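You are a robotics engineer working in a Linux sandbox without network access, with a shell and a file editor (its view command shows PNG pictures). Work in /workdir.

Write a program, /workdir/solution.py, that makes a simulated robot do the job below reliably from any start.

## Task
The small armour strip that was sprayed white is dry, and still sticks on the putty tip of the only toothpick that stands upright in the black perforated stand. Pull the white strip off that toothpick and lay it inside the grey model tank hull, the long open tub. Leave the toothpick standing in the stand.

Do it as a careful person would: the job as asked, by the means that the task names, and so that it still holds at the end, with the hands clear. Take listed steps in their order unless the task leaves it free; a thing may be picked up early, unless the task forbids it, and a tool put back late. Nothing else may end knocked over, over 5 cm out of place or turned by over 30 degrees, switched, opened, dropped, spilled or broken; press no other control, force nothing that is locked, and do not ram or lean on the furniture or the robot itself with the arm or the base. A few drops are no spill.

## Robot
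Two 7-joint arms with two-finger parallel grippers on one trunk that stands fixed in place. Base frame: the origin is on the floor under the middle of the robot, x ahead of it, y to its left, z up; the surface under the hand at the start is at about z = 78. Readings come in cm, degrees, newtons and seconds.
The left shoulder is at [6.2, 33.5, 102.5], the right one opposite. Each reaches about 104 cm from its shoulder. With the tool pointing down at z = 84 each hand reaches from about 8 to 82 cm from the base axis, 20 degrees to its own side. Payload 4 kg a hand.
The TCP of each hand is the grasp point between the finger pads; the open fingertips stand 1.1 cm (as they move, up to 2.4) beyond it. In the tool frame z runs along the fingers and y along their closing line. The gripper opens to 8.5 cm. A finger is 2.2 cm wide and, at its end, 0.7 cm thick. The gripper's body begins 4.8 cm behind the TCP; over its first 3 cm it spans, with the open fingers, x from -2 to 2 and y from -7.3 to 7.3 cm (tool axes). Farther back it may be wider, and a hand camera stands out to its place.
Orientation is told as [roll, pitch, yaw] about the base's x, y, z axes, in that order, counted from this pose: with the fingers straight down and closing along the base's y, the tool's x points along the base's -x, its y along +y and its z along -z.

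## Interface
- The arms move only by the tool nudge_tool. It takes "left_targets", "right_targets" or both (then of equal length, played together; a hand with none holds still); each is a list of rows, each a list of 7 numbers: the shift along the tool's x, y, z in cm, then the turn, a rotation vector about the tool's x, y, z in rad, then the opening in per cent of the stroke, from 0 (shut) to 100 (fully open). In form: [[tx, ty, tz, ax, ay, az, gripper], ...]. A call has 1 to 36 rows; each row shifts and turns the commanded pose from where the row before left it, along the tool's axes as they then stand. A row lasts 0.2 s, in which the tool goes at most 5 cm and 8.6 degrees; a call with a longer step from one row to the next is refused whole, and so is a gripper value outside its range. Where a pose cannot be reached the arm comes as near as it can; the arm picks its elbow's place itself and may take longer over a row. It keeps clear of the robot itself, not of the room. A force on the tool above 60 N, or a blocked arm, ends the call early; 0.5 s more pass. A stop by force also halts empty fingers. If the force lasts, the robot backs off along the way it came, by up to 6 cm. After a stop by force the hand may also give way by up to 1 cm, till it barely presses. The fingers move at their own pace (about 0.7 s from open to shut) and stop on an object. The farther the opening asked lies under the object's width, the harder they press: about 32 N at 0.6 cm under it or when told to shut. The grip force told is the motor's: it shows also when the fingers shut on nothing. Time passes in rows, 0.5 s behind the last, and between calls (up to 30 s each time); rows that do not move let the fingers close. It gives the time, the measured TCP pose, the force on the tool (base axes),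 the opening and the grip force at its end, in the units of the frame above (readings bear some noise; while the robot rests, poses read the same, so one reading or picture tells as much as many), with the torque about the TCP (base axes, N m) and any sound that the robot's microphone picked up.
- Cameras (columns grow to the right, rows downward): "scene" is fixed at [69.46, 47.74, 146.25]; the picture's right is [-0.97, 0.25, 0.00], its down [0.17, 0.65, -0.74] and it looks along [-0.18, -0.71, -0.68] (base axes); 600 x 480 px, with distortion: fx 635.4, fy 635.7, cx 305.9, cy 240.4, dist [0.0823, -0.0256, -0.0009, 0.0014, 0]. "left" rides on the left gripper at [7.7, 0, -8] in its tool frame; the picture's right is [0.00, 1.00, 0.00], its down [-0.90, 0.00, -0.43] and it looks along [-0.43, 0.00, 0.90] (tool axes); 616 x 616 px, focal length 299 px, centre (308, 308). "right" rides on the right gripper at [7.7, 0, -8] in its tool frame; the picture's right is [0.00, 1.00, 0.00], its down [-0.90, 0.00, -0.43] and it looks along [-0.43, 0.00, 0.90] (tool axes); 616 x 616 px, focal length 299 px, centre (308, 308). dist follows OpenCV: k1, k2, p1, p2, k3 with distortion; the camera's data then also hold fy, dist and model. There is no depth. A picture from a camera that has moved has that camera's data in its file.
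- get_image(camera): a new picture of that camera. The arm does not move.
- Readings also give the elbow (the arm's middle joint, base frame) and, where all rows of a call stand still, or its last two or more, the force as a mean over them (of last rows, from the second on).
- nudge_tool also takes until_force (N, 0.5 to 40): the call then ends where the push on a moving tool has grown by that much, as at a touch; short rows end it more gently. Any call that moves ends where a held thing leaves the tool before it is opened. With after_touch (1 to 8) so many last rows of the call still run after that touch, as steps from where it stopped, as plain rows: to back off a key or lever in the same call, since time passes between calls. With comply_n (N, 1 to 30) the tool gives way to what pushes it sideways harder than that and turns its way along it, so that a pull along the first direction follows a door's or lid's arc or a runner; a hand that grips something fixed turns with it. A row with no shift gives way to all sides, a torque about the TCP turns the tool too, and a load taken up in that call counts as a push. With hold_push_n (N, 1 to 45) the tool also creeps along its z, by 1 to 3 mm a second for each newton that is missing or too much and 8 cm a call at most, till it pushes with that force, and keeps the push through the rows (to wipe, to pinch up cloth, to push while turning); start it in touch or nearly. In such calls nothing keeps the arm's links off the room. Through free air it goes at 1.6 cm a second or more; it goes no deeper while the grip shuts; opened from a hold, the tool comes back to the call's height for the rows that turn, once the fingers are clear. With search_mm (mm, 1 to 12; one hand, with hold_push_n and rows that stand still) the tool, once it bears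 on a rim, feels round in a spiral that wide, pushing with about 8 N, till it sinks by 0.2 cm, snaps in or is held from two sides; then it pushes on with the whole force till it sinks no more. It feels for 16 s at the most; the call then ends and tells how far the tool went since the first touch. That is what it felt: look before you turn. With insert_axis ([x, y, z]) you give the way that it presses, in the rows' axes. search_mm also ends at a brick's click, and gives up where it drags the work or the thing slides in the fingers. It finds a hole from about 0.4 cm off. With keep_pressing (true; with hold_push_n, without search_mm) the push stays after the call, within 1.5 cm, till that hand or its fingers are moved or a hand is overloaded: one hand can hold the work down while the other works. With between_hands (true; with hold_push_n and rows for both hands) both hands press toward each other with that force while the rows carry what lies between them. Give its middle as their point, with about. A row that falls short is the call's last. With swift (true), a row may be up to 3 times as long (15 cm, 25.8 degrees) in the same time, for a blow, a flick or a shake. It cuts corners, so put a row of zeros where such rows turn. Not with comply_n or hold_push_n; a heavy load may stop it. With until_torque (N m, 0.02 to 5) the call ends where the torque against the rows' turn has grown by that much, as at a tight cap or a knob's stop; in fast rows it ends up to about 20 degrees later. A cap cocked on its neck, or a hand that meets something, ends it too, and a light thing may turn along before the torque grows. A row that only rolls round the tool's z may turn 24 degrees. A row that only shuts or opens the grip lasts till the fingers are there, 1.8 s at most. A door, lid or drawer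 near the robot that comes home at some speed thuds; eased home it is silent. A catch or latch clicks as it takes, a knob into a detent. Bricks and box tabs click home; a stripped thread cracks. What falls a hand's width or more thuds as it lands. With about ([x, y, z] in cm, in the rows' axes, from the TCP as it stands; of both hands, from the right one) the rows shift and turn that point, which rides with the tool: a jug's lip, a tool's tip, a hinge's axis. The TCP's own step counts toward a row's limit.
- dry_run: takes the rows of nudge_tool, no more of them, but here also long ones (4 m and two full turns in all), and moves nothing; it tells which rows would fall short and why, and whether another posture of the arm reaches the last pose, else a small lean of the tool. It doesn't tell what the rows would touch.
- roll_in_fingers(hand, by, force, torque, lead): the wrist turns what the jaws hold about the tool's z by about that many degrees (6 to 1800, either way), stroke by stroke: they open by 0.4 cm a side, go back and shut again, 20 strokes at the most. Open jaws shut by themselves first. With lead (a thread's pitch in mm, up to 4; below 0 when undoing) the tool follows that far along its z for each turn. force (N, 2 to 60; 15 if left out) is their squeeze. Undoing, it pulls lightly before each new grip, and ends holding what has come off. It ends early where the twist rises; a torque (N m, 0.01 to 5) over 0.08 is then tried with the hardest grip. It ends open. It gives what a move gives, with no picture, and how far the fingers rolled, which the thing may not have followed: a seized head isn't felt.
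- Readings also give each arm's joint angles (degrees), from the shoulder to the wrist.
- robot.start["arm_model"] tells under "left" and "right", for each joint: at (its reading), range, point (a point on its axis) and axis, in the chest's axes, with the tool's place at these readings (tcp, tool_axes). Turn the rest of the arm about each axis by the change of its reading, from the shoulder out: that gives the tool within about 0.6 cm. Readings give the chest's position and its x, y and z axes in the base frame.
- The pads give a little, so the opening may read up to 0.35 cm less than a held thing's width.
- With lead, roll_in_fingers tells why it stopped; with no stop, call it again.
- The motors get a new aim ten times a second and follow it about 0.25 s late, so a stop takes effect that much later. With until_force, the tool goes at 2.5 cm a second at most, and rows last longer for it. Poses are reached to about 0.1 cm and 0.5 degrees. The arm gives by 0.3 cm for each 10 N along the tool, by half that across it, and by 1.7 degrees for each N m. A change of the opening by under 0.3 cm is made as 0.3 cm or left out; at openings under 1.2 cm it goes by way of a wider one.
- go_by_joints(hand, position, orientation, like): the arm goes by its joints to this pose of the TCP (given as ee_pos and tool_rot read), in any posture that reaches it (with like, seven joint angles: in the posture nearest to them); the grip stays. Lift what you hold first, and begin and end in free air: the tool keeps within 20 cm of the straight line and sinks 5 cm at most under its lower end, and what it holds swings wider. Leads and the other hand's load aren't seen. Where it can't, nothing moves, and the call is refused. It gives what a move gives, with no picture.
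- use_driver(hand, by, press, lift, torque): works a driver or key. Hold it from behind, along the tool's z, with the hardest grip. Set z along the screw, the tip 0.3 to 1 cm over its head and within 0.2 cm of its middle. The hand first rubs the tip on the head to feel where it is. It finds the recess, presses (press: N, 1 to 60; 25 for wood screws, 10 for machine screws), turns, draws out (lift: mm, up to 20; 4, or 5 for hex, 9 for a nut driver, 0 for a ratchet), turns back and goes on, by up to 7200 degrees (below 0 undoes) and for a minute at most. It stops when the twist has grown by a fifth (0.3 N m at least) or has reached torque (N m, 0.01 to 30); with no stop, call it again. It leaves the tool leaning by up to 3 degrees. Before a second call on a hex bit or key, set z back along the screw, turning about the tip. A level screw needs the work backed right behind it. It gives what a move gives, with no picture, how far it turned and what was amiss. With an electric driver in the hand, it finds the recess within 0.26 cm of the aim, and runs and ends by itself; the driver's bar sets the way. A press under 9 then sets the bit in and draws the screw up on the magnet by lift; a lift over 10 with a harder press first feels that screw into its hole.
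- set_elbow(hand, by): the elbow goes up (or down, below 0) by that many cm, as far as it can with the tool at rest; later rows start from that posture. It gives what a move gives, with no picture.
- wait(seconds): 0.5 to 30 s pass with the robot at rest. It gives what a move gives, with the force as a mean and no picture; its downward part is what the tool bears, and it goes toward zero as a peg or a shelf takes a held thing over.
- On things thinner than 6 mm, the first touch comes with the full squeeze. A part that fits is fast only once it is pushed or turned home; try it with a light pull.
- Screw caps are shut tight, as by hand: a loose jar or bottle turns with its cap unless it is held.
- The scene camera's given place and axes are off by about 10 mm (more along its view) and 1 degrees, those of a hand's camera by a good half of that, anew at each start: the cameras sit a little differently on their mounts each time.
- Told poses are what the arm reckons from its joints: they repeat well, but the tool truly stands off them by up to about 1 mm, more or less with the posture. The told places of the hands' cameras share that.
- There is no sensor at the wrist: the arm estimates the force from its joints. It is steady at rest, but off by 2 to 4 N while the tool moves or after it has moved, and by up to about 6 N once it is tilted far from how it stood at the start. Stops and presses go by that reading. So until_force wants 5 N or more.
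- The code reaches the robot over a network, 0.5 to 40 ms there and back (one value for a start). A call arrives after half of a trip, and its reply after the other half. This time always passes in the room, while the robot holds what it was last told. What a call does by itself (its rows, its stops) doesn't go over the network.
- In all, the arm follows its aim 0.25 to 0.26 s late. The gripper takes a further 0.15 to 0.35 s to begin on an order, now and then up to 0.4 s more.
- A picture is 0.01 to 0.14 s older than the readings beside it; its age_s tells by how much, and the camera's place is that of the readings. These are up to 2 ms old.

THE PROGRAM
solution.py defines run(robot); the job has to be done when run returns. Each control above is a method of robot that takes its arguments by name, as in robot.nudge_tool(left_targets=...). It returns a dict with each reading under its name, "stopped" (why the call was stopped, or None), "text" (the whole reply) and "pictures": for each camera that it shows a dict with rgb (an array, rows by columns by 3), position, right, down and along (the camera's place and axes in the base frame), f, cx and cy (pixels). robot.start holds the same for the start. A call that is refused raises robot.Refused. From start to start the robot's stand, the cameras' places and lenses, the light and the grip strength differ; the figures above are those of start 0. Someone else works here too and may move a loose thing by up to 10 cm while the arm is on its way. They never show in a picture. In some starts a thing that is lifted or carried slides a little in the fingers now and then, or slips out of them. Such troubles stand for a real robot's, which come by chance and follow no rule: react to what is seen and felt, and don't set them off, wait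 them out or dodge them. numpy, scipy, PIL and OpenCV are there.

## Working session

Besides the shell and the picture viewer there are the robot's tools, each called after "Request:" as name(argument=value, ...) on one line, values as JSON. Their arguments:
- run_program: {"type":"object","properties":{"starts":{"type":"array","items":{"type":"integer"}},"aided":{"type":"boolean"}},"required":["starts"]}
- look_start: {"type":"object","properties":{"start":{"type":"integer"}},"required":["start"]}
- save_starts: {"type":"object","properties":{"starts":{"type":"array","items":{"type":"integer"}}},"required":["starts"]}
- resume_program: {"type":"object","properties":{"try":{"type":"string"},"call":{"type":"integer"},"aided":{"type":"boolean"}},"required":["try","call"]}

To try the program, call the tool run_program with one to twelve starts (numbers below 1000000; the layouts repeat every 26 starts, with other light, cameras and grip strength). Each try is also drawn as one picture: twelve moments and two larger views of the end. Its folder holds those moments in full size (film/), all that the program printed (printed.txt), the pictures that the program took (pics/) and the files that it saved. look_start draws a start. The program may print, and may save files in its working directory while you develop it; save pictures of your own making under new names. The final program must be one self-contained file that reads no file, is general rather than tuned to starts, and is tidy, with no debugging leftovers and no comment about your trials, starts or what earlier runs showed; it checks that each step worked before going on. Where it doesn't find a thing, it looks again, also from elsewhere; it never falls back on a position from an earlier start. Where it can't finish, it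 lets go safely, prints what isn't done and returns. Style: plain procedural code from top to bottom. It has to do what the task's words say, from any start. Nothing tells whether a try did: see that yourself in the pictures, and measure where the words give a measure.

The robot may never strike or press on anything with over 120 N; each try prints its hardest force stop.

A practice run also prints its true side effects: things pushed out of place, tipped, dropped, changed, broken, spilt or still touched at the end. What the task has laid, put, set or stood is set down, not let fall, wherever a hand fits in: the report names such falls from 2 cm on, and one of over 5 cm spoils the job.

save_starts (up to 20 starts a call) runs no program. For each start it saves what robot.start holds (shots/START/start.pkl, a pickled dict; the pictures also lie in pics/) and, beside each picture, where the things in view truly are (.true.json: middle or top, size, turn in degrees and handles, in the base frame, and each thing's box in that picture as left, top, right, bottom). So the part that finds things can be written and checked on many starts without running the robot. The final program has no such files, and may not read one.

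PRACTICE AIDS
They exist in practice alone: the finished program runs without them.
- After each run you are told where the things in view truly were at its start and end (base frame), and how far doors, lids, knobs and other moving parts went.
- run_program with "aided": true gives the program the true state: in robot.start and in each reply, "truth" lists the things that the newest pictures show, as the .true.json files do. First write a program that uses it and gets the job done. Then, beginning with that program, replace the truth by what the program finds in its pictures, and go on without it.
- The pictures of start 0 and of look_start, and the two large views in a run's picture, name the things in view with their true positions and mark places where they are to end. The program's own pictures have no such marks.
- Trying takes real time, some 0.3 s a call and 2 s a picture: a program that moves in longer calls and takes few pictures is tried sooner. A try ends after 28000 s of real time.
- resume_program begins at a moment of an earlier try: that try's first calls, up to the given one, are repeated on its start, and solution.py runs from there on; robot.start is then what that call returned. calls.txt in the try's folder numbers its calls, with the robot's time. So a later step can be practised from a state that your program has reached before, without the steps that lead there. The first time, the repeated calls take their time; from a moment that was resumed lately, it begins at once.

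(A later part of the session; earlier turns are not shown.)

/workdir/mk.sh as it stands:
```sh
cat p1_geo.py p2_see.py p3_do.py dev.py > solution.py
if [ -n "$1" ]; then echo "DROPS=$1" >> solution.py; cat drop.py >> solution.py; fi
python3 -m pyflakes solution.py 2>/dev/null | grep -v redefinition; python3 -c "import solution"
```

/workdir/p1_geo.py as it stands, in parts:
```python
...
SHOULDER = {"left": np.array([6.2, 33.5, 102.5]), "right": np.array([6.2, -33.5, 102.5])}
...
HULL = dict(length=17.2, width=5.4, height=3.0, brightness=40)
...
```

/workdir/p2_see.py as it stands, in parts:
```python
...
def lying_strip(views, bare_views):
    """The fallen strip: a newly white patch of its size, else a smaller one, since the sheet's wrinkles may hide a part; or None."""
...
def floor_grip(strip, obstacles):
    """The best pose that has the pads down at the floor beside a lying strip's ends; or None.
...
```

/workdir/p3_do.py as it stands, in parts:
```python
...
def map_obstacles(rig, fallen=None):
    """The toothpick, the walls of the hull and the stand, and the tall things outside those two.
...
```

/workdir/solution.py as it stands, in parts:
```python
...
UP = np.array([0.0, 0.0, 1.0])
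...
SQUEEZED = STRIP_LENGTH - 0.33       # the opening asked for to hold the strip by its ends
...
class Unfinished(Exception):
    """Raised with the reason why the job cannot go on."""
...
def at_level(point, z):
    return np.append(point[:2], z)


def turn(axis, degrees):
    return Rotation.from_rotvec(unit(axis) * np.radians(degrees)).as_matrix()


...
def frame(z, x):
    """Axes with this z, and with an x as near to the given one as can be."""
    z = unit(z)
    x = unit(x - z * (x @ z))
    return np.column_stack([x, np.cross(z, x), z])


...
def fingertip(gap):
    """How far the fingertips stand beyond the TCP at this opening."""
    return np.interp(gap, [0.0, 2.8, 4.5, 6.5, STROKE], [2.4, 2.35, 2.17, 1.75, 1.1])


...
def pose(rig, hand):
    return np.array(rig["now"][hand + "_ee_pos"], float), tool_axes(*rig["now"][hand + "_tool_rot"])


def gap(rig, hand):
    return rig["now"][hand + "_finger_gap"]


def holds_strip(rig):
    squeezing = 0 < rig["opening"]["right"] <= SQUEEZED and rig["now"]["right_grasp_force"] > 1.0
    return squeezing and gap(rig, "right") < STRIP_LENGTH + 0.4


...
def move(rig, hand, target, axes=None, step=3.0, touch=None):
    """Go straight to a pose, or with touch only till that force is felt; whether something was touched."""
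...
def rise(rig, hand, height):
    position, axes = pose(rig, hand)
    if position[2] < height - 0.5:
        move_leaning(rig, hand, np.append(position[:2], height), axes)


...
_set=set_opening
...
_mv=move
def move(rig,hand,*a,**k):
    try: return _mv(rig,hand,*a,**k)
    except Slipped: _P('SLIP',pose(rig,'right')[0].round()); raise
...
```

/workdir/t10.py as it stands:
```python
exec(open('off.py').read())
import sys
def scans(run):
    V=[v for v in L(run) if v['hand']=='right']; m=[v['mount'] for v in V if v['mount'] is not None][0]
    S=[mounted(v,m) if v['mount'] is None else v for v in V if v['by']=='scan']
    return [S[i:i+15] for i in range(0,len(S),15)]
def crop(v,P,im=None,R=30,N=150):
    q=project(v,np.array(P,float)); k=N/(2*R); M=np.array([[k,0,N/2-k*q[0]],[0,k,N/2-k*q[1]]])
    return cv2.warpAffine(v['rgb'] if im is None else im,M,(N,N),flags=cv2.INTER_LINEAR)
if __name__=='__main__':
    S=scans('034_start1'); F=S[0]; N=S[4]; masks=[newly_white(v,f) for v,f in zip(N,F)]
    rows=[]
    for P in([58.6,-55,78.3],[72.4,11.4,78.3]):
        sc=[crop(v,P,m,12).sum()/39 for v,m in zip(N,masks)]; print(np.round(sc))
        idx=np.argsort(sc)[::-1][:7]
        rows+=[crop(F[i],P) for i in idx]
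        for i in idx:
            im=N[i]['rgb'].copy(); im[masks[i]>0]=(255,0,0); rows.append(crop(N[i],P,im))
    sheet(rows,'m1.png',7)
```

Request:
run_program(starts=[3,7], aided=true)

```text
start 3: the program ran to its end; ended at 914 s after 611 calls; force stops 0; side effects: none; picture: runs/040_start3/film.png
truly, at the start (base frame, cm): toothpick with putty middle [74.5, -21.9, 81.3], turned -10.0 degrees; airbrush needle stop middle [54.5, -10.5, 93.9], turned to 0.0 degrees (shut 0.0, open 270.0); airbrush trigger middle [60.5, -4.6, 92.0], turned to -0.0 degrees (shut 0.0, open 22.0); airbrush middle [59.1, -5.5, 90.8], turned -134.0 degrees; model stowage box middle [56.0, 20.0, 79.0], turned -80.0 degrees; airbrush holder middle [57.7, -8.5, 85.2], turned -90.0 degrees; braided air hose middle [57.3, -33.0, 79.9]; toothpick with putty middle [64.9, 1.1, 78.3], turned 59.0 degrees; long side armour plate middle [55.3, 26.9, 78.2], turned -84.0 degrees; model tank hull middle [68.0, 12.4, 79.6], turned -90.0 degrees; mixing cup middle [64.0, 23.5, 80.0], turned -90.0 degrees; small bent armour plate middle [67.4, -0.9, 78.5], turned 59.0 degrees; airbrush cup lid middle [63.0, -22.5, 78.5], turned -90.0 degrees; mixing cup middle [63.0, 29.5, 80.0], turned -90.0 degrees; paint jar cap middle [72.0, 24.5, 82.6], turned -98.0 degrees; painted armour strip middle [73.5, -21.6, 84.3], turned -10.0 degrees
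truly, at the end (base frame, cm): toothpick with putty middle [74.4, -21.9, 81.3], turned -11.0 degrees; airbrush trigger middle [60.5, -4.6, 91.9], turned to -0.0 degrees (shut 0.0, open 22.0); airbrush middle [59.1, -5.5, 90.8], turned -134.0 degrees; paint jar cap middle [72.0, 24.5, 82.6], turned -98.0 degrees; model tank hull middle [68.0, 12.4, 79.6], turned -90.0 degrees; mixing cup middle [64.0, 23.5, 80.0], turned -90.0 degrees; paint jar middle [72.0, 24.5, 80.5], turned -98.0 degrees; paint jar cap middle [73.2, 30.3, 82.6], turned -86.0 degrees; model stowage box middle [56.0, 20.0, 79.0], turned -80.0 degrees; airbrush needle stop middle [54.5, -10.5, 93.9], turned to 0.0 degrees (shut 0.0, open 270.0); toothpick with putty middle [64.9, 1.1, 78.3], turned 59.0 degrees; mixing cup middle [63.0, 29.5, 80.0], turned -90.0 degrees; paint jar middle [73.2, 30.3, 80.5], turned -86.0 degrees; small bent armour plate middle [67.4, -0.9, 78.5], turned 59.0 degrees; painted armour strip middle [62.8, -1.3, 78.2], turned -168.0 degrees; paint jar cap middle [72.0, 36.1, 82.6], turned -74.0 degrees
truly, parts that move: airbrush needle stop turns from 0 (shut) to 270 (open) degrees: 0 at the start, 0 to 0 on the way, 0 at the end; airbrush trigger turns from 0 (shut) to 22 (open) degrees: -0 at the start, -0 to -0 on the way, -0 at the end; pressure knob turns from 0 (shut) to 300 (open) degrees: 150 at the start, 150 to 150 on the way, 150 at the end; shaker cup slides from 0 (shut) to 4 (open) mm: -0 at the start, -0 to -0 on the way, -0 at the end; turntable platter turns from 0 (shut) to 360 (open) degrees: 0 at the start, 0 to 0 on the way, 0 at the end; extractor switch turns from -12 (shut) to 12 (open) degrees: -12 at the start, -12 to -12 on the way, -12 at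 the end; tweezers leaf turns from 0 (shut) to 5 (open) degrees: -0 at the start, -0 to -0 on the way, -0 at the end
r 2.77 17.3; l 0.2 19.5; 
t 141 [77.5 -8.3 78.2] 108 2.9; true []; grip lean [12.  0.] dz 0.11 True; r 2.8 18.5; 
t 212 [72.9 -1.2 78.2] 163 2.9; true [([72.9, -1.2, 78.2], 163.0)]; grip lean [16.  0.] dz 0.1 True; r 2.52 0.6; r 2.16 0.0; 
t 278 [72.4 -1.1 78.2] 158 2.9; true [([72.4, -1.2, 78.2], 158.0)]; by [-1.1 -8.4]; push lean [  0. -20.] dz -0.05 True; 
t 344 [69.8 -8.1 78.4] 153 2.6; true []; grip lean [8. 0.] dz 0.08 True; r 2.63 25.2; SLIP [ 70.  -9. 102.]; 
t 404 [ 61.4 -15.4  78.5] 37 2.6; true []; grip lean [0. 0.] dz 0.12 True; r 2.72 17.5; 
t 482 [74.7 12.2 78.2] 58 2.9; true [([74.7, 12.2, 78.2], 58.0)]; by [ -0.5 -11.5]; push lean [  7. -35.] dz -0.08 True; 
t 552 [74.9  8.2 78.8] 39 2.5; true [([74.9, 8.1, 78.5], 39.0)]; by [ -1.2 -11.4]; push lean [  7. -30.] dz -0.67 True; 
t 623 [73.5 -1.4 78.2] 5 2.9; true [([73.4, -1.5, 78.2], 6.0)]; by [-1.  -5.9]; push lean [  0. -20.] dz -0.04 True; 
t 690 [72.8 -6.4 78.2] 169 2.9; true []; grip lean [8. 0.] dz 0.11 True; r 2.8 17.0; 
t 757 [64.2 -8.7 78.3] 15 2.6; true []; grip lean [-12.   0.] dz 0.13 True; r 2.6 2.7; r 2.6 15.4; SLIP [ 65. -10.  85.]; 
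t 822 [62.7 -1.1 78.2] 12 2.8; true [([62.8, -1.3, 78.2], 12.0)]; by [-8.1  2.6]; push lean [-13.  35.] dz -0.05 True; 
t 893 [62.7 -1.1 78.2] 12 2.8; true [([62.8, -1.3, 78.2], 12.0)]; Not done: the strip isn't laid in the hull; it fell to [63. -1. 78.], where the hand can't get at it.

start 7: the program ran to its end; ended at 1569 s after 1057 calls; force stops 0; side effects: none; picture: runs/040_start7/film.png
truly, at the start (base frame, cm): toothpick with putty middle [74.5, -16.9, 81.3], turned -10.0 degrees; airbrush needle stop middle [54.5, -5.5, 93.9], turned to 0.0 degrees (shut 0.0, open 270.0); airbrush trigger middle [60.5, 0.3, 92.0], turned to -0.0 degrees (shut 0.0, open 22.0); airbrush middle [59.1, -0.5, 90.8], turned -134.0 degrees; model stowage box middle [56.0, 25.0, 79.0], turned -80.0 degrees; airbrush holder middle [57.7, -3.6, 85.2], turned -90.0 degrees; braided air hose middle [57.3, -28.0, 79.9]; toothpick with putty middle [64.9, 6.1, 78.3], turned 59.0 degrees; long side armour plate middle [55.3, 31.9, 78.2], turned -84.0 degrees; small bent armour plate middle [67.4, 4.1, 78.5], turned 59.0 degrees; model tank hull middle [68.0, 17.4, 79.6], turned -90.0 degrees; mixing cup middle [64.0, 28.5, 80.0], turned -90.0 degrees; airbrush cup lid middle [63.0, -17.5, 78.5], turned -90.0 degrees; mixing cup middle [63.0, 34.5, 80.0], turned -90.0 degrees; paint jar cap middle [72.0, 29.5, 82.6], turned -98.0 degrees; painted armour strip middle [73.4, -16.6, 84.3], turned -10.0 degrees
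truly, at the end (base frame, cm): toothpick with putty middle [74.5, -16.9, 81.3], turned -12.0 degrees; airbrush trigger middle [60.5, 0.3, 92.0], turned to -0.0 degrees (shut 0.0, open 22.0); airbrush middle [59.1, -0.5, 90.8], turned -134.0 degrees; airbrush needle stop middle [54.5, -5.5, 93.9], turned to 0.0 degrees (shut 0.0, open 270.0); model tank hull middle [68.1, 17.7, 79.6], turned -92.0 degrees; paint jar cap middle [72.0, 29.5, 82.6], turned -98.0 degrees; toothpick with putty middle [64.9, 6.1, 78.3], turned 59.0 degrees; small bent armour plate middle [67.4, 4.1, 78.5], turned 59.0 degrees; mixing cup middle [64.0, 28.5, 80.0], turned -90.0 degrees; paint jar middle [72.0, 29.5, 80.5], turned -98.0 degrees; model stowage box middle [56.0, 25.0, 79.0], turned -80.0 degrees; paint jar cap middle [73.2, 35.3, 82.6], turned -86.0 degrees; painted armour strip middle [72.7, -3.2, 78.2], turned 47.0 degrees; mixing cup middle [63.0, 34.5, 80.0], turned -90.0 degrees; paint jar middle [73.2, 35.3, 80.5], turned -86.0 degrees; airbrush holder middle [57.7, -3.6, 85.2], turned -90.0 degrees
truly, parts that move: airbrush needle stop turns from 0 (shut) to 270 (open) degrees: 0 at the start, 0 to 0 on the way, 0 at the end; airbrush trigger turns from 0 (shut) to 22 (open) degrees: -0 at the start, -0 to -0 on the way, -0 at the end; pressure knob turns from 0 (shut) to 300 (open) degrees: 150 at the start, 150 to 150 on the way, 150 at the end; shaker cup slides from 0 (shut) to 4 (open) mm: -0 at the start, -0 to -0 on the way, -0 at the end; turntable platter turns from 0 (shut) to 360 (open) degrees: 0 at the start, 0 to 0 on the way, 0 at the end; extractor switch turns from -12 (shut) to 12 (open) degrees: -12 at the start, -12 to -12 on the way, -12 at the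 end; compressor switch turns from -12 (shut) to 12 (open) degrees: 12 at the start, 12 to 12 on the way, 12 at the end
z -0.04 True; 
t 280 [71.  -2.2 78.2] 31 2.9; true [([71.0, -2.5, 78.2], 29.0)]; grip lean [ 0. -4.] dz 0.14 True; r 2.79 18.6; 
t 351 [76.3  7.9 78.2] 92 2.9; true [([76.4, 7.8, 78.2], 92.0)]; grip lean [24.  0.] dz 0.08 True; r 2.53 0.0; r 2.11 0.1; 
t 416 [76.4  7.9 78.2] 92 2.9; true [([76.5, 7.8, 78.2], 90.0)]; by [-5.1 -3.2]; push lean [-14. -30.] dz -0.01 True; 
t 485 [73.4  6.8 78.3] 93 2.9; true [([73.5, 6.6, 78.2], 93.0)]; grip lean [16. -2.] dz 0.13 True; r 2.44 0.1; r 2.16 0.2; 
t 548 [73.5  7.1 78.2] 93 2.9; true [([73.6, 7.0, 78.2], 94.0)]; by [-2.7 -3. ]; push lean [ -7. -25.] dz -0.03 True; 
t 615 [72.   6.3 78.2] 92 2.9; true [([72.1, 6.1, 78.2], 92.0)]; grip lean [12. -2.] dz 0.12 True; r 2.55 1.2; r 2.09 0.1; 
t 679 [71.9  7.1 78.2] 90 2.9; true [([72.0, 6.9, 78.2], 89.0)]; by [-1.8 -1.8]; push lean [-13. -35.] dz -0.04 True; 
t 747 [70.3  6.9 78.2] 71 2.9; true [([70.2, 6.8, 78.2], 71.0)]; by [-1.1 -1. ]; push lean [-15. -20.] dz -0.01 True; 
t 814 [70.3  6.9 78.2] 71 2.9; true [([70.2, 6.8, 78.2], 71.0)]; by [-1.1 -1. ]; push lean [-15. -20.] dz -0.03 True; 
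t 882 [70.3  6.9 78.2] 70 2.9; true [([70.2, 6.8, 78.2], 71.0)]; by [ 1.7 -3.6]; push lean [  7. -35.] dz 0.09 True; 
t 949 [70.7  6.2 78.2] 70 2.9; true [([70.6, 6.1, 78.2], 70.0)]; by [ 1.1 -2.3]; push lean [  7. -35.] dz -0.08 True; 
t 1014 [72.5  4.3 78.2] 43 2.9; true [([72.5, 4.3, 78.2], 42.0)]; by [-4.6 -7.2]; push lean [ -7. -25.] dz -0.05 True; 
t 1081 [73.2  3.4 78.2] 39 2.9; true [([73.1, 3.3, 78.2], 39.0)]; by [-3.5 -4.9]; push lean [-14. -30.] dz -0.04 True; 
t 1148 [73.2  3.3 78.2] 39 2.9; true [([73.1, 3.3, 78.2], 39.0)]; by [ 2.4 -5.5]; push lean [ 15. -20.] dz 0.01 True; 
t 1213 [74.6  1.4 78.2] 28 2.4; true [([74.6, 0.9, 78.2], 47.0)]; by [-3.2 -5.1]; push lean [  0. -20.] dz -0.01 True; 
t 1279 [66.3  9.7 80.1] 154 2.8; true [([72.6, -3.5, 78.2], 47.0)]; by [-2.5  0.5]; push lean [-7. 25.] dz -1.44 False; 
t 1345 [72.3 -3.2 78.4] 47 2.4; true [([72.6, -3.5, 78.2], 47.0)]; grip lean [ 8. -2.] dz 0.1 True; r 2.6 23.9; SLIP [72. -3. 98.]; 
t 1409 [65.9  9.7 80.3] 148 2.4; true [([72.7, -3.2, 78.2], 47.0)]; by [-1.3  0.8]; push lean [-0. 35.] dz -1.32 False; 
t 1479 [66.3  9.7 80.1] 157 2.9; true [([72.7, -3.2, 78.2], 47.0)]; by [-1.5  0.2]; push lean [-0. 20.] dz -1.52 False; 
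t 1554 [69.2 24.1 80. ] 126 3.2; true [([72.7, -3.2, 78.2], 47.0)]; Not done: the strip fell into the hull instead of being set down; it fell to [69. 24. 80.], where the hand can't get at it.
```

```bash
cd /workdir && bash mk.sh && cat > exp_grip.py <<'EOF'
def truth(rig):
    for cam in('right','scene'):
        T=[t for t in rig['robot'].get_image(camera=cam)['truth'] if 'strip' in t['name']]
        if T: return np.array(T[0]['centre'],float),turn(UP,T[0]['yaw'])[:,0]
HOME=np.array([58.5,10,78.1])
def put(rig):
    a=frame(-UP,np.array([1.,0,0])); move(rig,'right',HOME+5*UP,a); move(rig,'right',HOME+2*UP,a,step=0.4,touch=6)
    move(rig,'right',pose(rig,'right')[0]+0.1*UP); _set(rig,'right',3.9); move(rig,'right',HOME+8*UP,a)
def trial(rig,lean,shift,press,tilt=0,home=False,op=3.9):
    c,ax=truth(rig); side=np.cross(ax,UP); side*=np.sign(side[0]); fl=at_level(c,78.1)
    axes=frame(-UP,side)@Rotation.from_euler('XY',(tilt,lean),degrees=True).as_matrix()
    s=-shift*np.sign(axes[2,0]); e=s*axes[2,0]+1.1*abs(axes[2,0])+1.75*abs(axes[2,1])
    p=fl+e*UP-axes@(s,0,fingertip(op)); rig['opening']['right']=op
    _mv(rig,'right',p-3*axes[:,2],axes); _mv(rig,'right',p-0.5*axes[:,2],axes); _mv(rig,'right',p+1.2*axes[:,2],axes,step=0.3,touch=6)
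    d=pose(rig,'right')[0]-p
    if press: _mv(rig,'right',pose(rig,'right')[0]-press*UP)
    _set(rig,'right',SQUEEZED); g,f=gap(rig,'right'),rig['now']['right_grasp_force']; q=pose(rig,'right')[0]; ok=False
    try:
        _mv(rig,'right',q+2*UP); ok=holds_strip(rig); g2=gap(rig,'right')
        if ok and (home or np.linalg.norm(fl-HOME)>1.2 or abs(ax[0])>0.4): put(rig)
        else: _mv(rig,'right',q+0.1*UP); _set(rig,'right',op); _mv(rig,'right',p-5*axes[:,2])
    except Slipped: g2='SLIP'; _set(rig,'right',op); _mv(rig,'right',p-5*axes[:,2])
    if not home: print(f"{lean}/{shift}/{press}/{tilt} {'A' if c[2]<78.35 else 'L'} dz{d[2]:.2f} {g} {f:.0f} {g2 if ok or g2=='SLIP' else 'MISS'}",end='; ')
    return ok
def carry(rig,obstacles):
    rise(rig,'right',102); move(rig,'right',at_level(HOME,102),frame(-UP,np.array([1.,0,0]))); put(rig)
    for press in(0,0.15):
      for lean in(0,12,20,28):
        print()
        for shift in((0,0) if lean==0 else (0.4,0.7,0.9,0.4,0.7)):
            c,ax=truth(rig)
            if np.linalg.norm(c-HOME)>3.5: print('lost',c); raise Unfinished('x')
            if np.linalg.norm(c-HOME)>1.3 or abs(ax[0])>0.4: trial(rig,0,0,0,home=True)
            trial(rig,lean,shift,press)
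    raise Unfinished('end')
EOF
cat exp_grip.py >> solution.py
```

```text
(no output)
```

Request:
run_program(starts=[0], aided=true)

```text
start 0: the program ran to its end; ended at 481 s after 440 calls; force stops 0; side effects: none; picture: runs/041_start0/film.png
truly, at the start (base frame, cm): toothpick with putty middle [74.5, -21.9, 81.3], turned -10.0 degrees; airbrush needle stop middle [54.5, -10.5, 93.9], turned to 0.0 degrees (shut 0.0, open 270.0); airbrush trigger middle [60.5, -4.7, 92.0], turned to -0.0 degrees (shut 0.0, open 22.0); airbrush middle [59.1, -5.5, 90.8], turned -134.0 degrees; braided air hose middle [57.3, -33.0, 79.9]; model stowage box middle [56.0, 20.0, 79.0], turned -80.0 degrees; airbrush cup lid middle [63.0, -22.5, 78.5], turned -90.0 degrees; airbrush holder middle [57.7, -8.6, 85.2], turned -90.0 degrees; toothpick with putty middle [64.9, 1.1, 78.3], turned 59.0 degrees; long side armour plate middle [55.3, 26.9, 78.2], turned -84.0 degrees; painted armour strip middle [73.4, -21.6, 84.3], turned -10.0 degrees; model tank hull middle [68.0, 12.4, 79.6], turned -90.0 degrees; mixing cup middle [64.0, 23.5, 80.0], turned -90.0 degrees; small bent armour plate middle [67.4, -0.9, 78.5], turned 59.0 degrees; spray-out pot middle [73.0, -33.0, 82.3], turned -90.0 degrees; perforated parts stand middle [72.0, -19.4, 79.2], turned -90.0 degrees
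truly, at the end (base frame, cm): toothpick with putty middle [74.5, -21.8, 81.3], turned -12.0 degrees; airbrush trigger middle [60.5, -4.7, 92.0], turned to -0.0 degrees (shut 0.0, open 22.0); airbrush middle [59.1, -5.5, 90.8], turned -134.0 degrees; airbrush needle stop middle [54.5, -10.5, 93.9], turned to 0.0 degrees (shut 0.0, open 270.0); painted armour strip middle [58.7, 11.1, 78.2], turned -104.0 degrees; model stowage box middle [56.0, 20.0, 79.0], turned -80.0 degrees; mixing cup middle [64.0, 23.5, 80.0], turned -90.0 degrees; model tank hull middle [68.0, 12.4, 79.6], turned -90.0 degrees; long side armour plate middle [55.3, 26.9, 78.2], turned -84.0 degrees; toothpick with putty middle [64.9, 1.1, 78.3], turned 59.0 degrees; paint jar cap middle [72.0, 24.5, 82.6], turned -98.0 degrees; mixing cup middle [63.0, 29.5, 80.0], turned -90.0 degrees; small bent armour plate middle [67.4, -0.9, 78.5], turned 59.0 degrees; paint jar middle [72.0, 24.5, 80.5], turned -98.0 degrees; airbrush holder middle [57.7, -8.6, 85.2], turned -90.0 degrees; paint jar cap middle [73.2, 30.3, 82.6], turned -86.0 degrees
truly, parts that move: airbrush needle stop turns from 0 (shut) to 270 (open) degrees: 0 at the start, 0 to 0 on the way, 0 at the end; airbrush trigger turns from 0 (shut) to 22 (open) degrees: -0 at the start, -0 to -0 on the way, -0 at the end; pressure knob turns from 0 (shut) to 300 (open) degrees: 150 at the start, 150 to 150 on the way, 150 at the end; shaker cup slides from 0 (shut) to 4 (open) mm: -0 at the start, -0 to -0 on the way, -0 at the end; compressor switch turns from -12 (shut) to 12 (open) degrees: 12 at the start, 12 to 12 on the way, 12 at the end; turntable platter turns from 0 (shut) to 360 (open) degrees: 0 at the start, 0 to 0 on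 the way, 0 at the end; extractor switch turns from -12 (shut) to 12 (open) degrees: -12 at the start, -12 to -12 on the way, -12 at the end
r 2.77 17.1; l 0.18 25.6; 
0/0/0/0 A dz-0.03 2.81 18 2.81; 0/0/0/0 A dz-0.05 2.81 18 2.81; 
12/0.4/0/0 A dz-0.06 2.77 19 2.77; 12/0.7/0/0 A dz-0.04 2.77 18 2.77; 12/0.9/0/0 A dz-0.07 2.74 17 2.74; 12/0.4/0/0 A dz-0.06 2.81 19 2.81; 12/0.7/0/0 A dz-0.06 2.77 18 2.77; 
20/0.4/0/0 A dz-0.07 2.77 18 2.77; 20/0.7/0/0 A dz-0.04 2.77 18 2.77; 20/0.9/0/0 A dz-0.06 2.77 19 2.77; 20/0.4/0/0 A dz-0.07 2.77 19 2.77; 20/0.7/0/0 A dz-0.06 2.77 17 2.77; 
28/0.4/0/0 A dz-0.08 2.77 17 2.77; 28/0.7/0/0 A dz-0.07 2.77 18 2.77; 28/0.9/0/0 A dz-0.07 2.77 18 2.77; 28/0.4/0/0 A dz-0.06 2.81 19 2.81; 28/0.7/0/0 A dz-0.05 2.77 18 2.77; 
0/0/0.15/0 A dz-0.05 2.81 18 2.81; 0/0/0.15/0 A dz-0.03 2.81 18 2.81; 
12/0.4/0.15/0 A dz-0.04 2.81 19 2.81; 12/0.7/0.15/0 A dz-0.03 2.77 19 2.77; 12/0.9/0.15/0 A dz-0.06 2.74 18 2.74; 12/0.4/0.15/0 A dz-0.07 2.77 18 2.77; 12/0.7/0.15/0 A dz-0.04 2.77 18 2.77; 
20/0.4/0.15/0 A dz-0.06 2.77 19 2.77; 20/0.7/0.15/0 A dz-0.07 2.77 18 2.77; 20/0.9/0.15/0 A dz-0.06 2.74 18 2.74; 20/0.4/0.15/0 A dz-0.06 2.81 19 2.81; 20/0.7/0.15/0 A dz-0.08 2.77 18 2.77; 
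28/0.4/0.15/0 A dz-0.06 2.81 19 2.81; 28/0.7/0.15/0 A dz-0.07 2.81 19 2.81; 28/0.9/0.15/0 A dz-0.07 2.77 18 2.77; 28/0.4/0.15/0 A dz-0.06 2.63 17 2.63; 28/0.7/0.15/0 A dz-0.06 2.77 20 2.77; Not done: the strip isn't laid in the hull; end.
```

```bash
cd /workdir && cat > t20.py <<'EOF'
exec(open('t12.py').read().split("if __name__=='__main__':\n  ims")[0])
for run,off,ks in(('037_start0',(0,0),(1,3,6,8,9,10,13)),('037_start4',(0,5),(1,2,3,4)),('040_start3',(0,0),(1,2,4,10))):
    S=scans(run); o=np.array([*off,0.])
    rig=dict(hull=dict(HULL,centre=np.array([68,12.4,78])+o,axis=np.array([0,1.,0])),blocked=[],toothpick=dict(top=np.array([74.2,-21.8,84.2])+o,foot=np.array([74.8,-22,79.6])+o))
    rig['bare views']=S[0]
    for k in ks:
        b=lying_strip(S[k],S[0]); rig['views']=S[k]; O=map_obstacles(rig,b); g=floor_grip(b,O)
        if not g: print(run,k,'none'); continue
        A=g['axes']; side=np.cross(b['axis'],UP); side*=np.sign(side@A[:,0]); e=Rotation.from_matrix(frame(-UP,side).T@A).as_euler('ZXY',degrees=True)
        print(run,k,b['centre'],e.round(),'strip in tool',(b['centre']-0.2*UP-g['position'])@A,round(g['score'],2),round(g['opening'],1),round(np.linalg.norm(g['position']-31*A[:,2]-SHOULDER['right']),1))
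EOF
python3 t20.py
```

```text
037_start0 1 [75.12 -6.26 78.3 ] [-0.  0. 12.] strip in tool [-0.05  0.    2.46] 0.59 3.9 69.8
037_start0 3 [72.34 -1.18 78.2 ] [-12.   4.   8.] strip in tool [-0.72  0.01  2.41] -0.96 3.9 70.5
037_start0 6 [79.91  8.91 78.2 ] [-0.  0. 28.] strip in tool [-0.79 -0.    2.4 ] -0.1 3.9 71.2
037_start0 8 [75.14 13.18 78.2 ] [12.  0. 28.] strip in tool [-0.79 -0.    2.4 ] -0.41 3.9 70.4
037_start0 9 [78.01 -8.43 78.2 ] [-0.  0. 12.] strip in tool [-0.05  0.    2.46] 0.55 3.9 69.8
037_start0 10 [78.02 -7.67 78.2 ] [-0.  0. 12.] strip in tool [-0.05 -0.    2.46] 0.59 3.9 70.0
037_start0 13 [74.01 -2.45 78.2 ] [-0.  2. 12.] strip in tool [-0.44  0.01  2.43] 0.31 3.9 70.1
037_start4 1 [74.89 -1.88 78.4 ] [-0.  0. 12.] strip in tool [-0.05 -0.    2.42] 0.59 4.2 69.2
037_start4 2 [75.53  7.25 78.2 ] [-0.  0. 20.] strip in tool [-0.48  0.    2.46] 0.3 3.9 70.2
037_start4 3 [75.31  7.26 78.2 ] [-0.  0. 20.] strip in tool [-0.48 -0.    2.46] 0.12 3.9 70.0
037_start4 4 [79.11 13.68 78.2 ] [-0.  0. 32.] strip in tool [-0.81  0.    2.41] -0.18 3.9 70.0
040_start3 1 [77.45 -8.28 78.2 ] [ 0.  0. 12.] strip in tool [-0.05 -0.    2.46] 0.59 3.9 69.2
040_start3 2 [72.88 -1.17 78.2 ] [-12.   0.  16.] strip in tool [-0.45 -0.    2.42] -0.54 3.9 70.4
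040_start3 4 [69.8  -8.09 78.4 ] [-12.   0.   8.] strip in tool [-0.02 -0.    2.36] 0.31 4.1 66.4
040_start3 10 [64.2  -8.68 78.3 ] [-12.   0. -12.] strip in tool [0.05 0.   2.44] -0.22 4.1 64.5
```

```bash
cd /workdir; ls; cat mk.sh; wc -l p1_geo.py p2_see.py p3_do.py; cat p1_geo.py
```

```text
cal.pkl
cal.py
cams.py
dbg.py
dev.py
drop.py
e1.py
e2.py
e3.py
e4.py
e5.py
e6.py
e7.py
e8.py
e9.py
ed.py
exp_grip.py
good_v1.py
good_v2.py
kin.py
lib.py
logv.py
m1.png
m2.png
m3.png
m4.png
mk.sh
mont.py
off.py
p1_geo.py
p2_see.py
p3_do.py
pics
runs
shots
solution.py
start0
summ.py
summ2.py
t1.py
t10.py
t11.py
t12.py
t13.py
t14.py
t15.py
t16.py
t17.py
t18.py
t19.py
t2.py
t20.py
t3.py
t4.py
t5.py
t6.py
t7.py
t8.py
t9.py
v2
v3
views.pkl
vox.py
x1.py
x2.py
x3.py
x4.py
x5.py
x6.py
zoom.py
cat p1_geo.py p2_see.py p3_do.py dev.py > solution.py
if [ -n "$1" ]; then echo "DROPS=$1" >> solution.py; cat drop.py >> solution.py; fi
python3 -m pyflakes solution.py 2>/dev/null | grep -v redefinition; python3 -c "import solution"
  110 p1_geo.py
  617 p2_see.py
  481 p3_do.py
 1208 total
import contextlib
import itertools
import warnings

import cv2
import numpy as np
from scipy.ndimage import label, map_coordinates
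from scipy.optimize import least_squares
from scipy.spatial import cKDTree
from scipy.spatial.transform import Rotation

# Lengths are in cm and angles in degrees, in the base frame unless said otherwise.
UP = np.array([0.0, 0.0, 1.0])
TABLE = 78.0
TABLE_MIDDLE = np.array([60.0, -10.0, TABLE])
SHOULDER = {"left": np.array([6.2, 33.5, 102.5]), "right": np.array([6.2, -33.5, 102.5])}
WRIST_BEHIND_TCP = 31.0
WRIST_REACH = 71.0
STROKE = 8.5

STRIP_LENGTH, STRIP_WIDTH, LYING_HEIGHT = 2.8, 1.1, 0.4
# The two open tubs: outer size, and the least brightness of their colourless material in a picture.
HULL = dict(length=17.2, width=5.4, height=3.0, brightness=40)
STAND = dict(length=13.7, width=10.9, height=2.3, brightness=-10)
PLATE = TABLE + 1.6  # the stand's perforated plate

# The TCP's height for looking round, for crossing over tall things and for carrying the strip.
LOOKOUT_HEIGHT, CROSSING_HEIGHT, CARRY_HEIGHT = 106.0, 102.0, 85.2
# Places (x, y) from which each hand scans its side of the table, and its yaw there.
LOOKOUTS = {"left": [(53, 16), (50, 24), (54, 8), (44, 14), (54, 32)],
            "right": [(x, y) for column, x in enumerate((44, 56, 68)) for y in (-32, -20.5, -9, 2.5, 14)[::(-1) ** column]]}
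LOOKOUT_YAW = {"left": 0, "right": -90}
LEFT_REST = (34, 42)
MIDDLE_YAW = -150  # from which the right wrist can roll the short way to any yaw that is used

GRIP_DEPTH, PINCH_DEPTH = 1.85, 1.7  # how far beyond the TCP the strip and the toothpick are held
SQUEEZED = STRIP_LENGTH - 0.33       # the opening asked for to hold the strip by its ends
PINCH_OPEN = 2.0
TOUCH = 6.0                          # N
ATTEMPTS = 24

# Edges of an open finger pad in the tool frame, y counted from the pad's inner face:
# start, end, a direction towards the brighter side, number of sample points.
PAD_EDGES = [
    ((1.1, 0.175, -2.43), (1.1, 0.175, 0.6), (0, 1, 0), 12),
    ((1.1, 0.69, -2.43), (1.1, 0.69, -0.5), (0, -1, 0), 8),
    ((1.1, 0.3, -2.63), (1.1, 0.57, -2.63), (0, 0, 1), 5),
    ((1.1, 0.03, 0.8), (1.1, 0.14, 0.8), (0, 0, 1), 3),
    ((0.7, 0.01, 1.09), (-0.8, 0.01, 1.09), (0, 0, 1), 10),
    ((-1.07, 0.01, 0.3), (-1.07, 0.01, -1.6), (-1, 0, 0), 8),
]


class Unfinished(Exception):
    """Raised with the reason why the job cannot go on."""


class OutOfReach(Unfinished):
    """Raised when a hand falls short of a pose."""


class Slipped(Exception):
    """Raised when the strip has left the fingers."""


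# ---------------------------------------------------------------- geometry

def unit(vector):
    return np.asarray(vector, float) / np.linalg.norm(vector)


def at_level(point, z):
    return np.append(point[:2], z)


def turn(axis, degrees):
    return Rotation.from_rotvec(unit(axis) * np.radians(degrees)).as_matrix()


def tool_axes(roll=0.0, pitch=0.0, yaw=0.0):
    """The tool's axes, as columns, for an orientation as the robot tells it."""
    return Rotation.from_euler("xyz", [roll, pitch, yaw], degrees=True).as_matrix() @ np.diag([-1.0, 1.0, -1.0])


def frame(z, x):
    """Axes with this z, and with an x as near to the given one as can be."""
    z = unit(z)
    x = unit(x - z * (x @ z))
    return np.column_stack([x, np.cross(z, x), z])


def overreach(hand, position, axes):
    return max(np.linalg.norm(position - WRIST_BEHIND_TCP * axes[:, 2] - SHOULDER[hand]) - WRIST_REACH, 0.0)


def in_reach(hand, position, axes):
    return overreach(hand, position, axes) == 0


def leaned(hand, position, axes):
    """The axes, leaned towards the shoulder just as far as the reach demands."""
    hinge = np.cross(UP, SHOULDER[hand] - position)
    options = Rotation.from_rotvec(np.outer(np.radians(range(0, 60, 2)), unit(hinge))).as_matrix() @ axes
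    return next((option for option in options if in_reach(hand, position, option)), options[-1])


def fingertip(gap):
    """How far the fingertips stand beyond the TCP at this opening."""
    return np.interp(gap, [0.0, 2.8, 4.5, 6.5, STROKE], [2.4, 2.35, 2.17, 1.75, 1.1])
```

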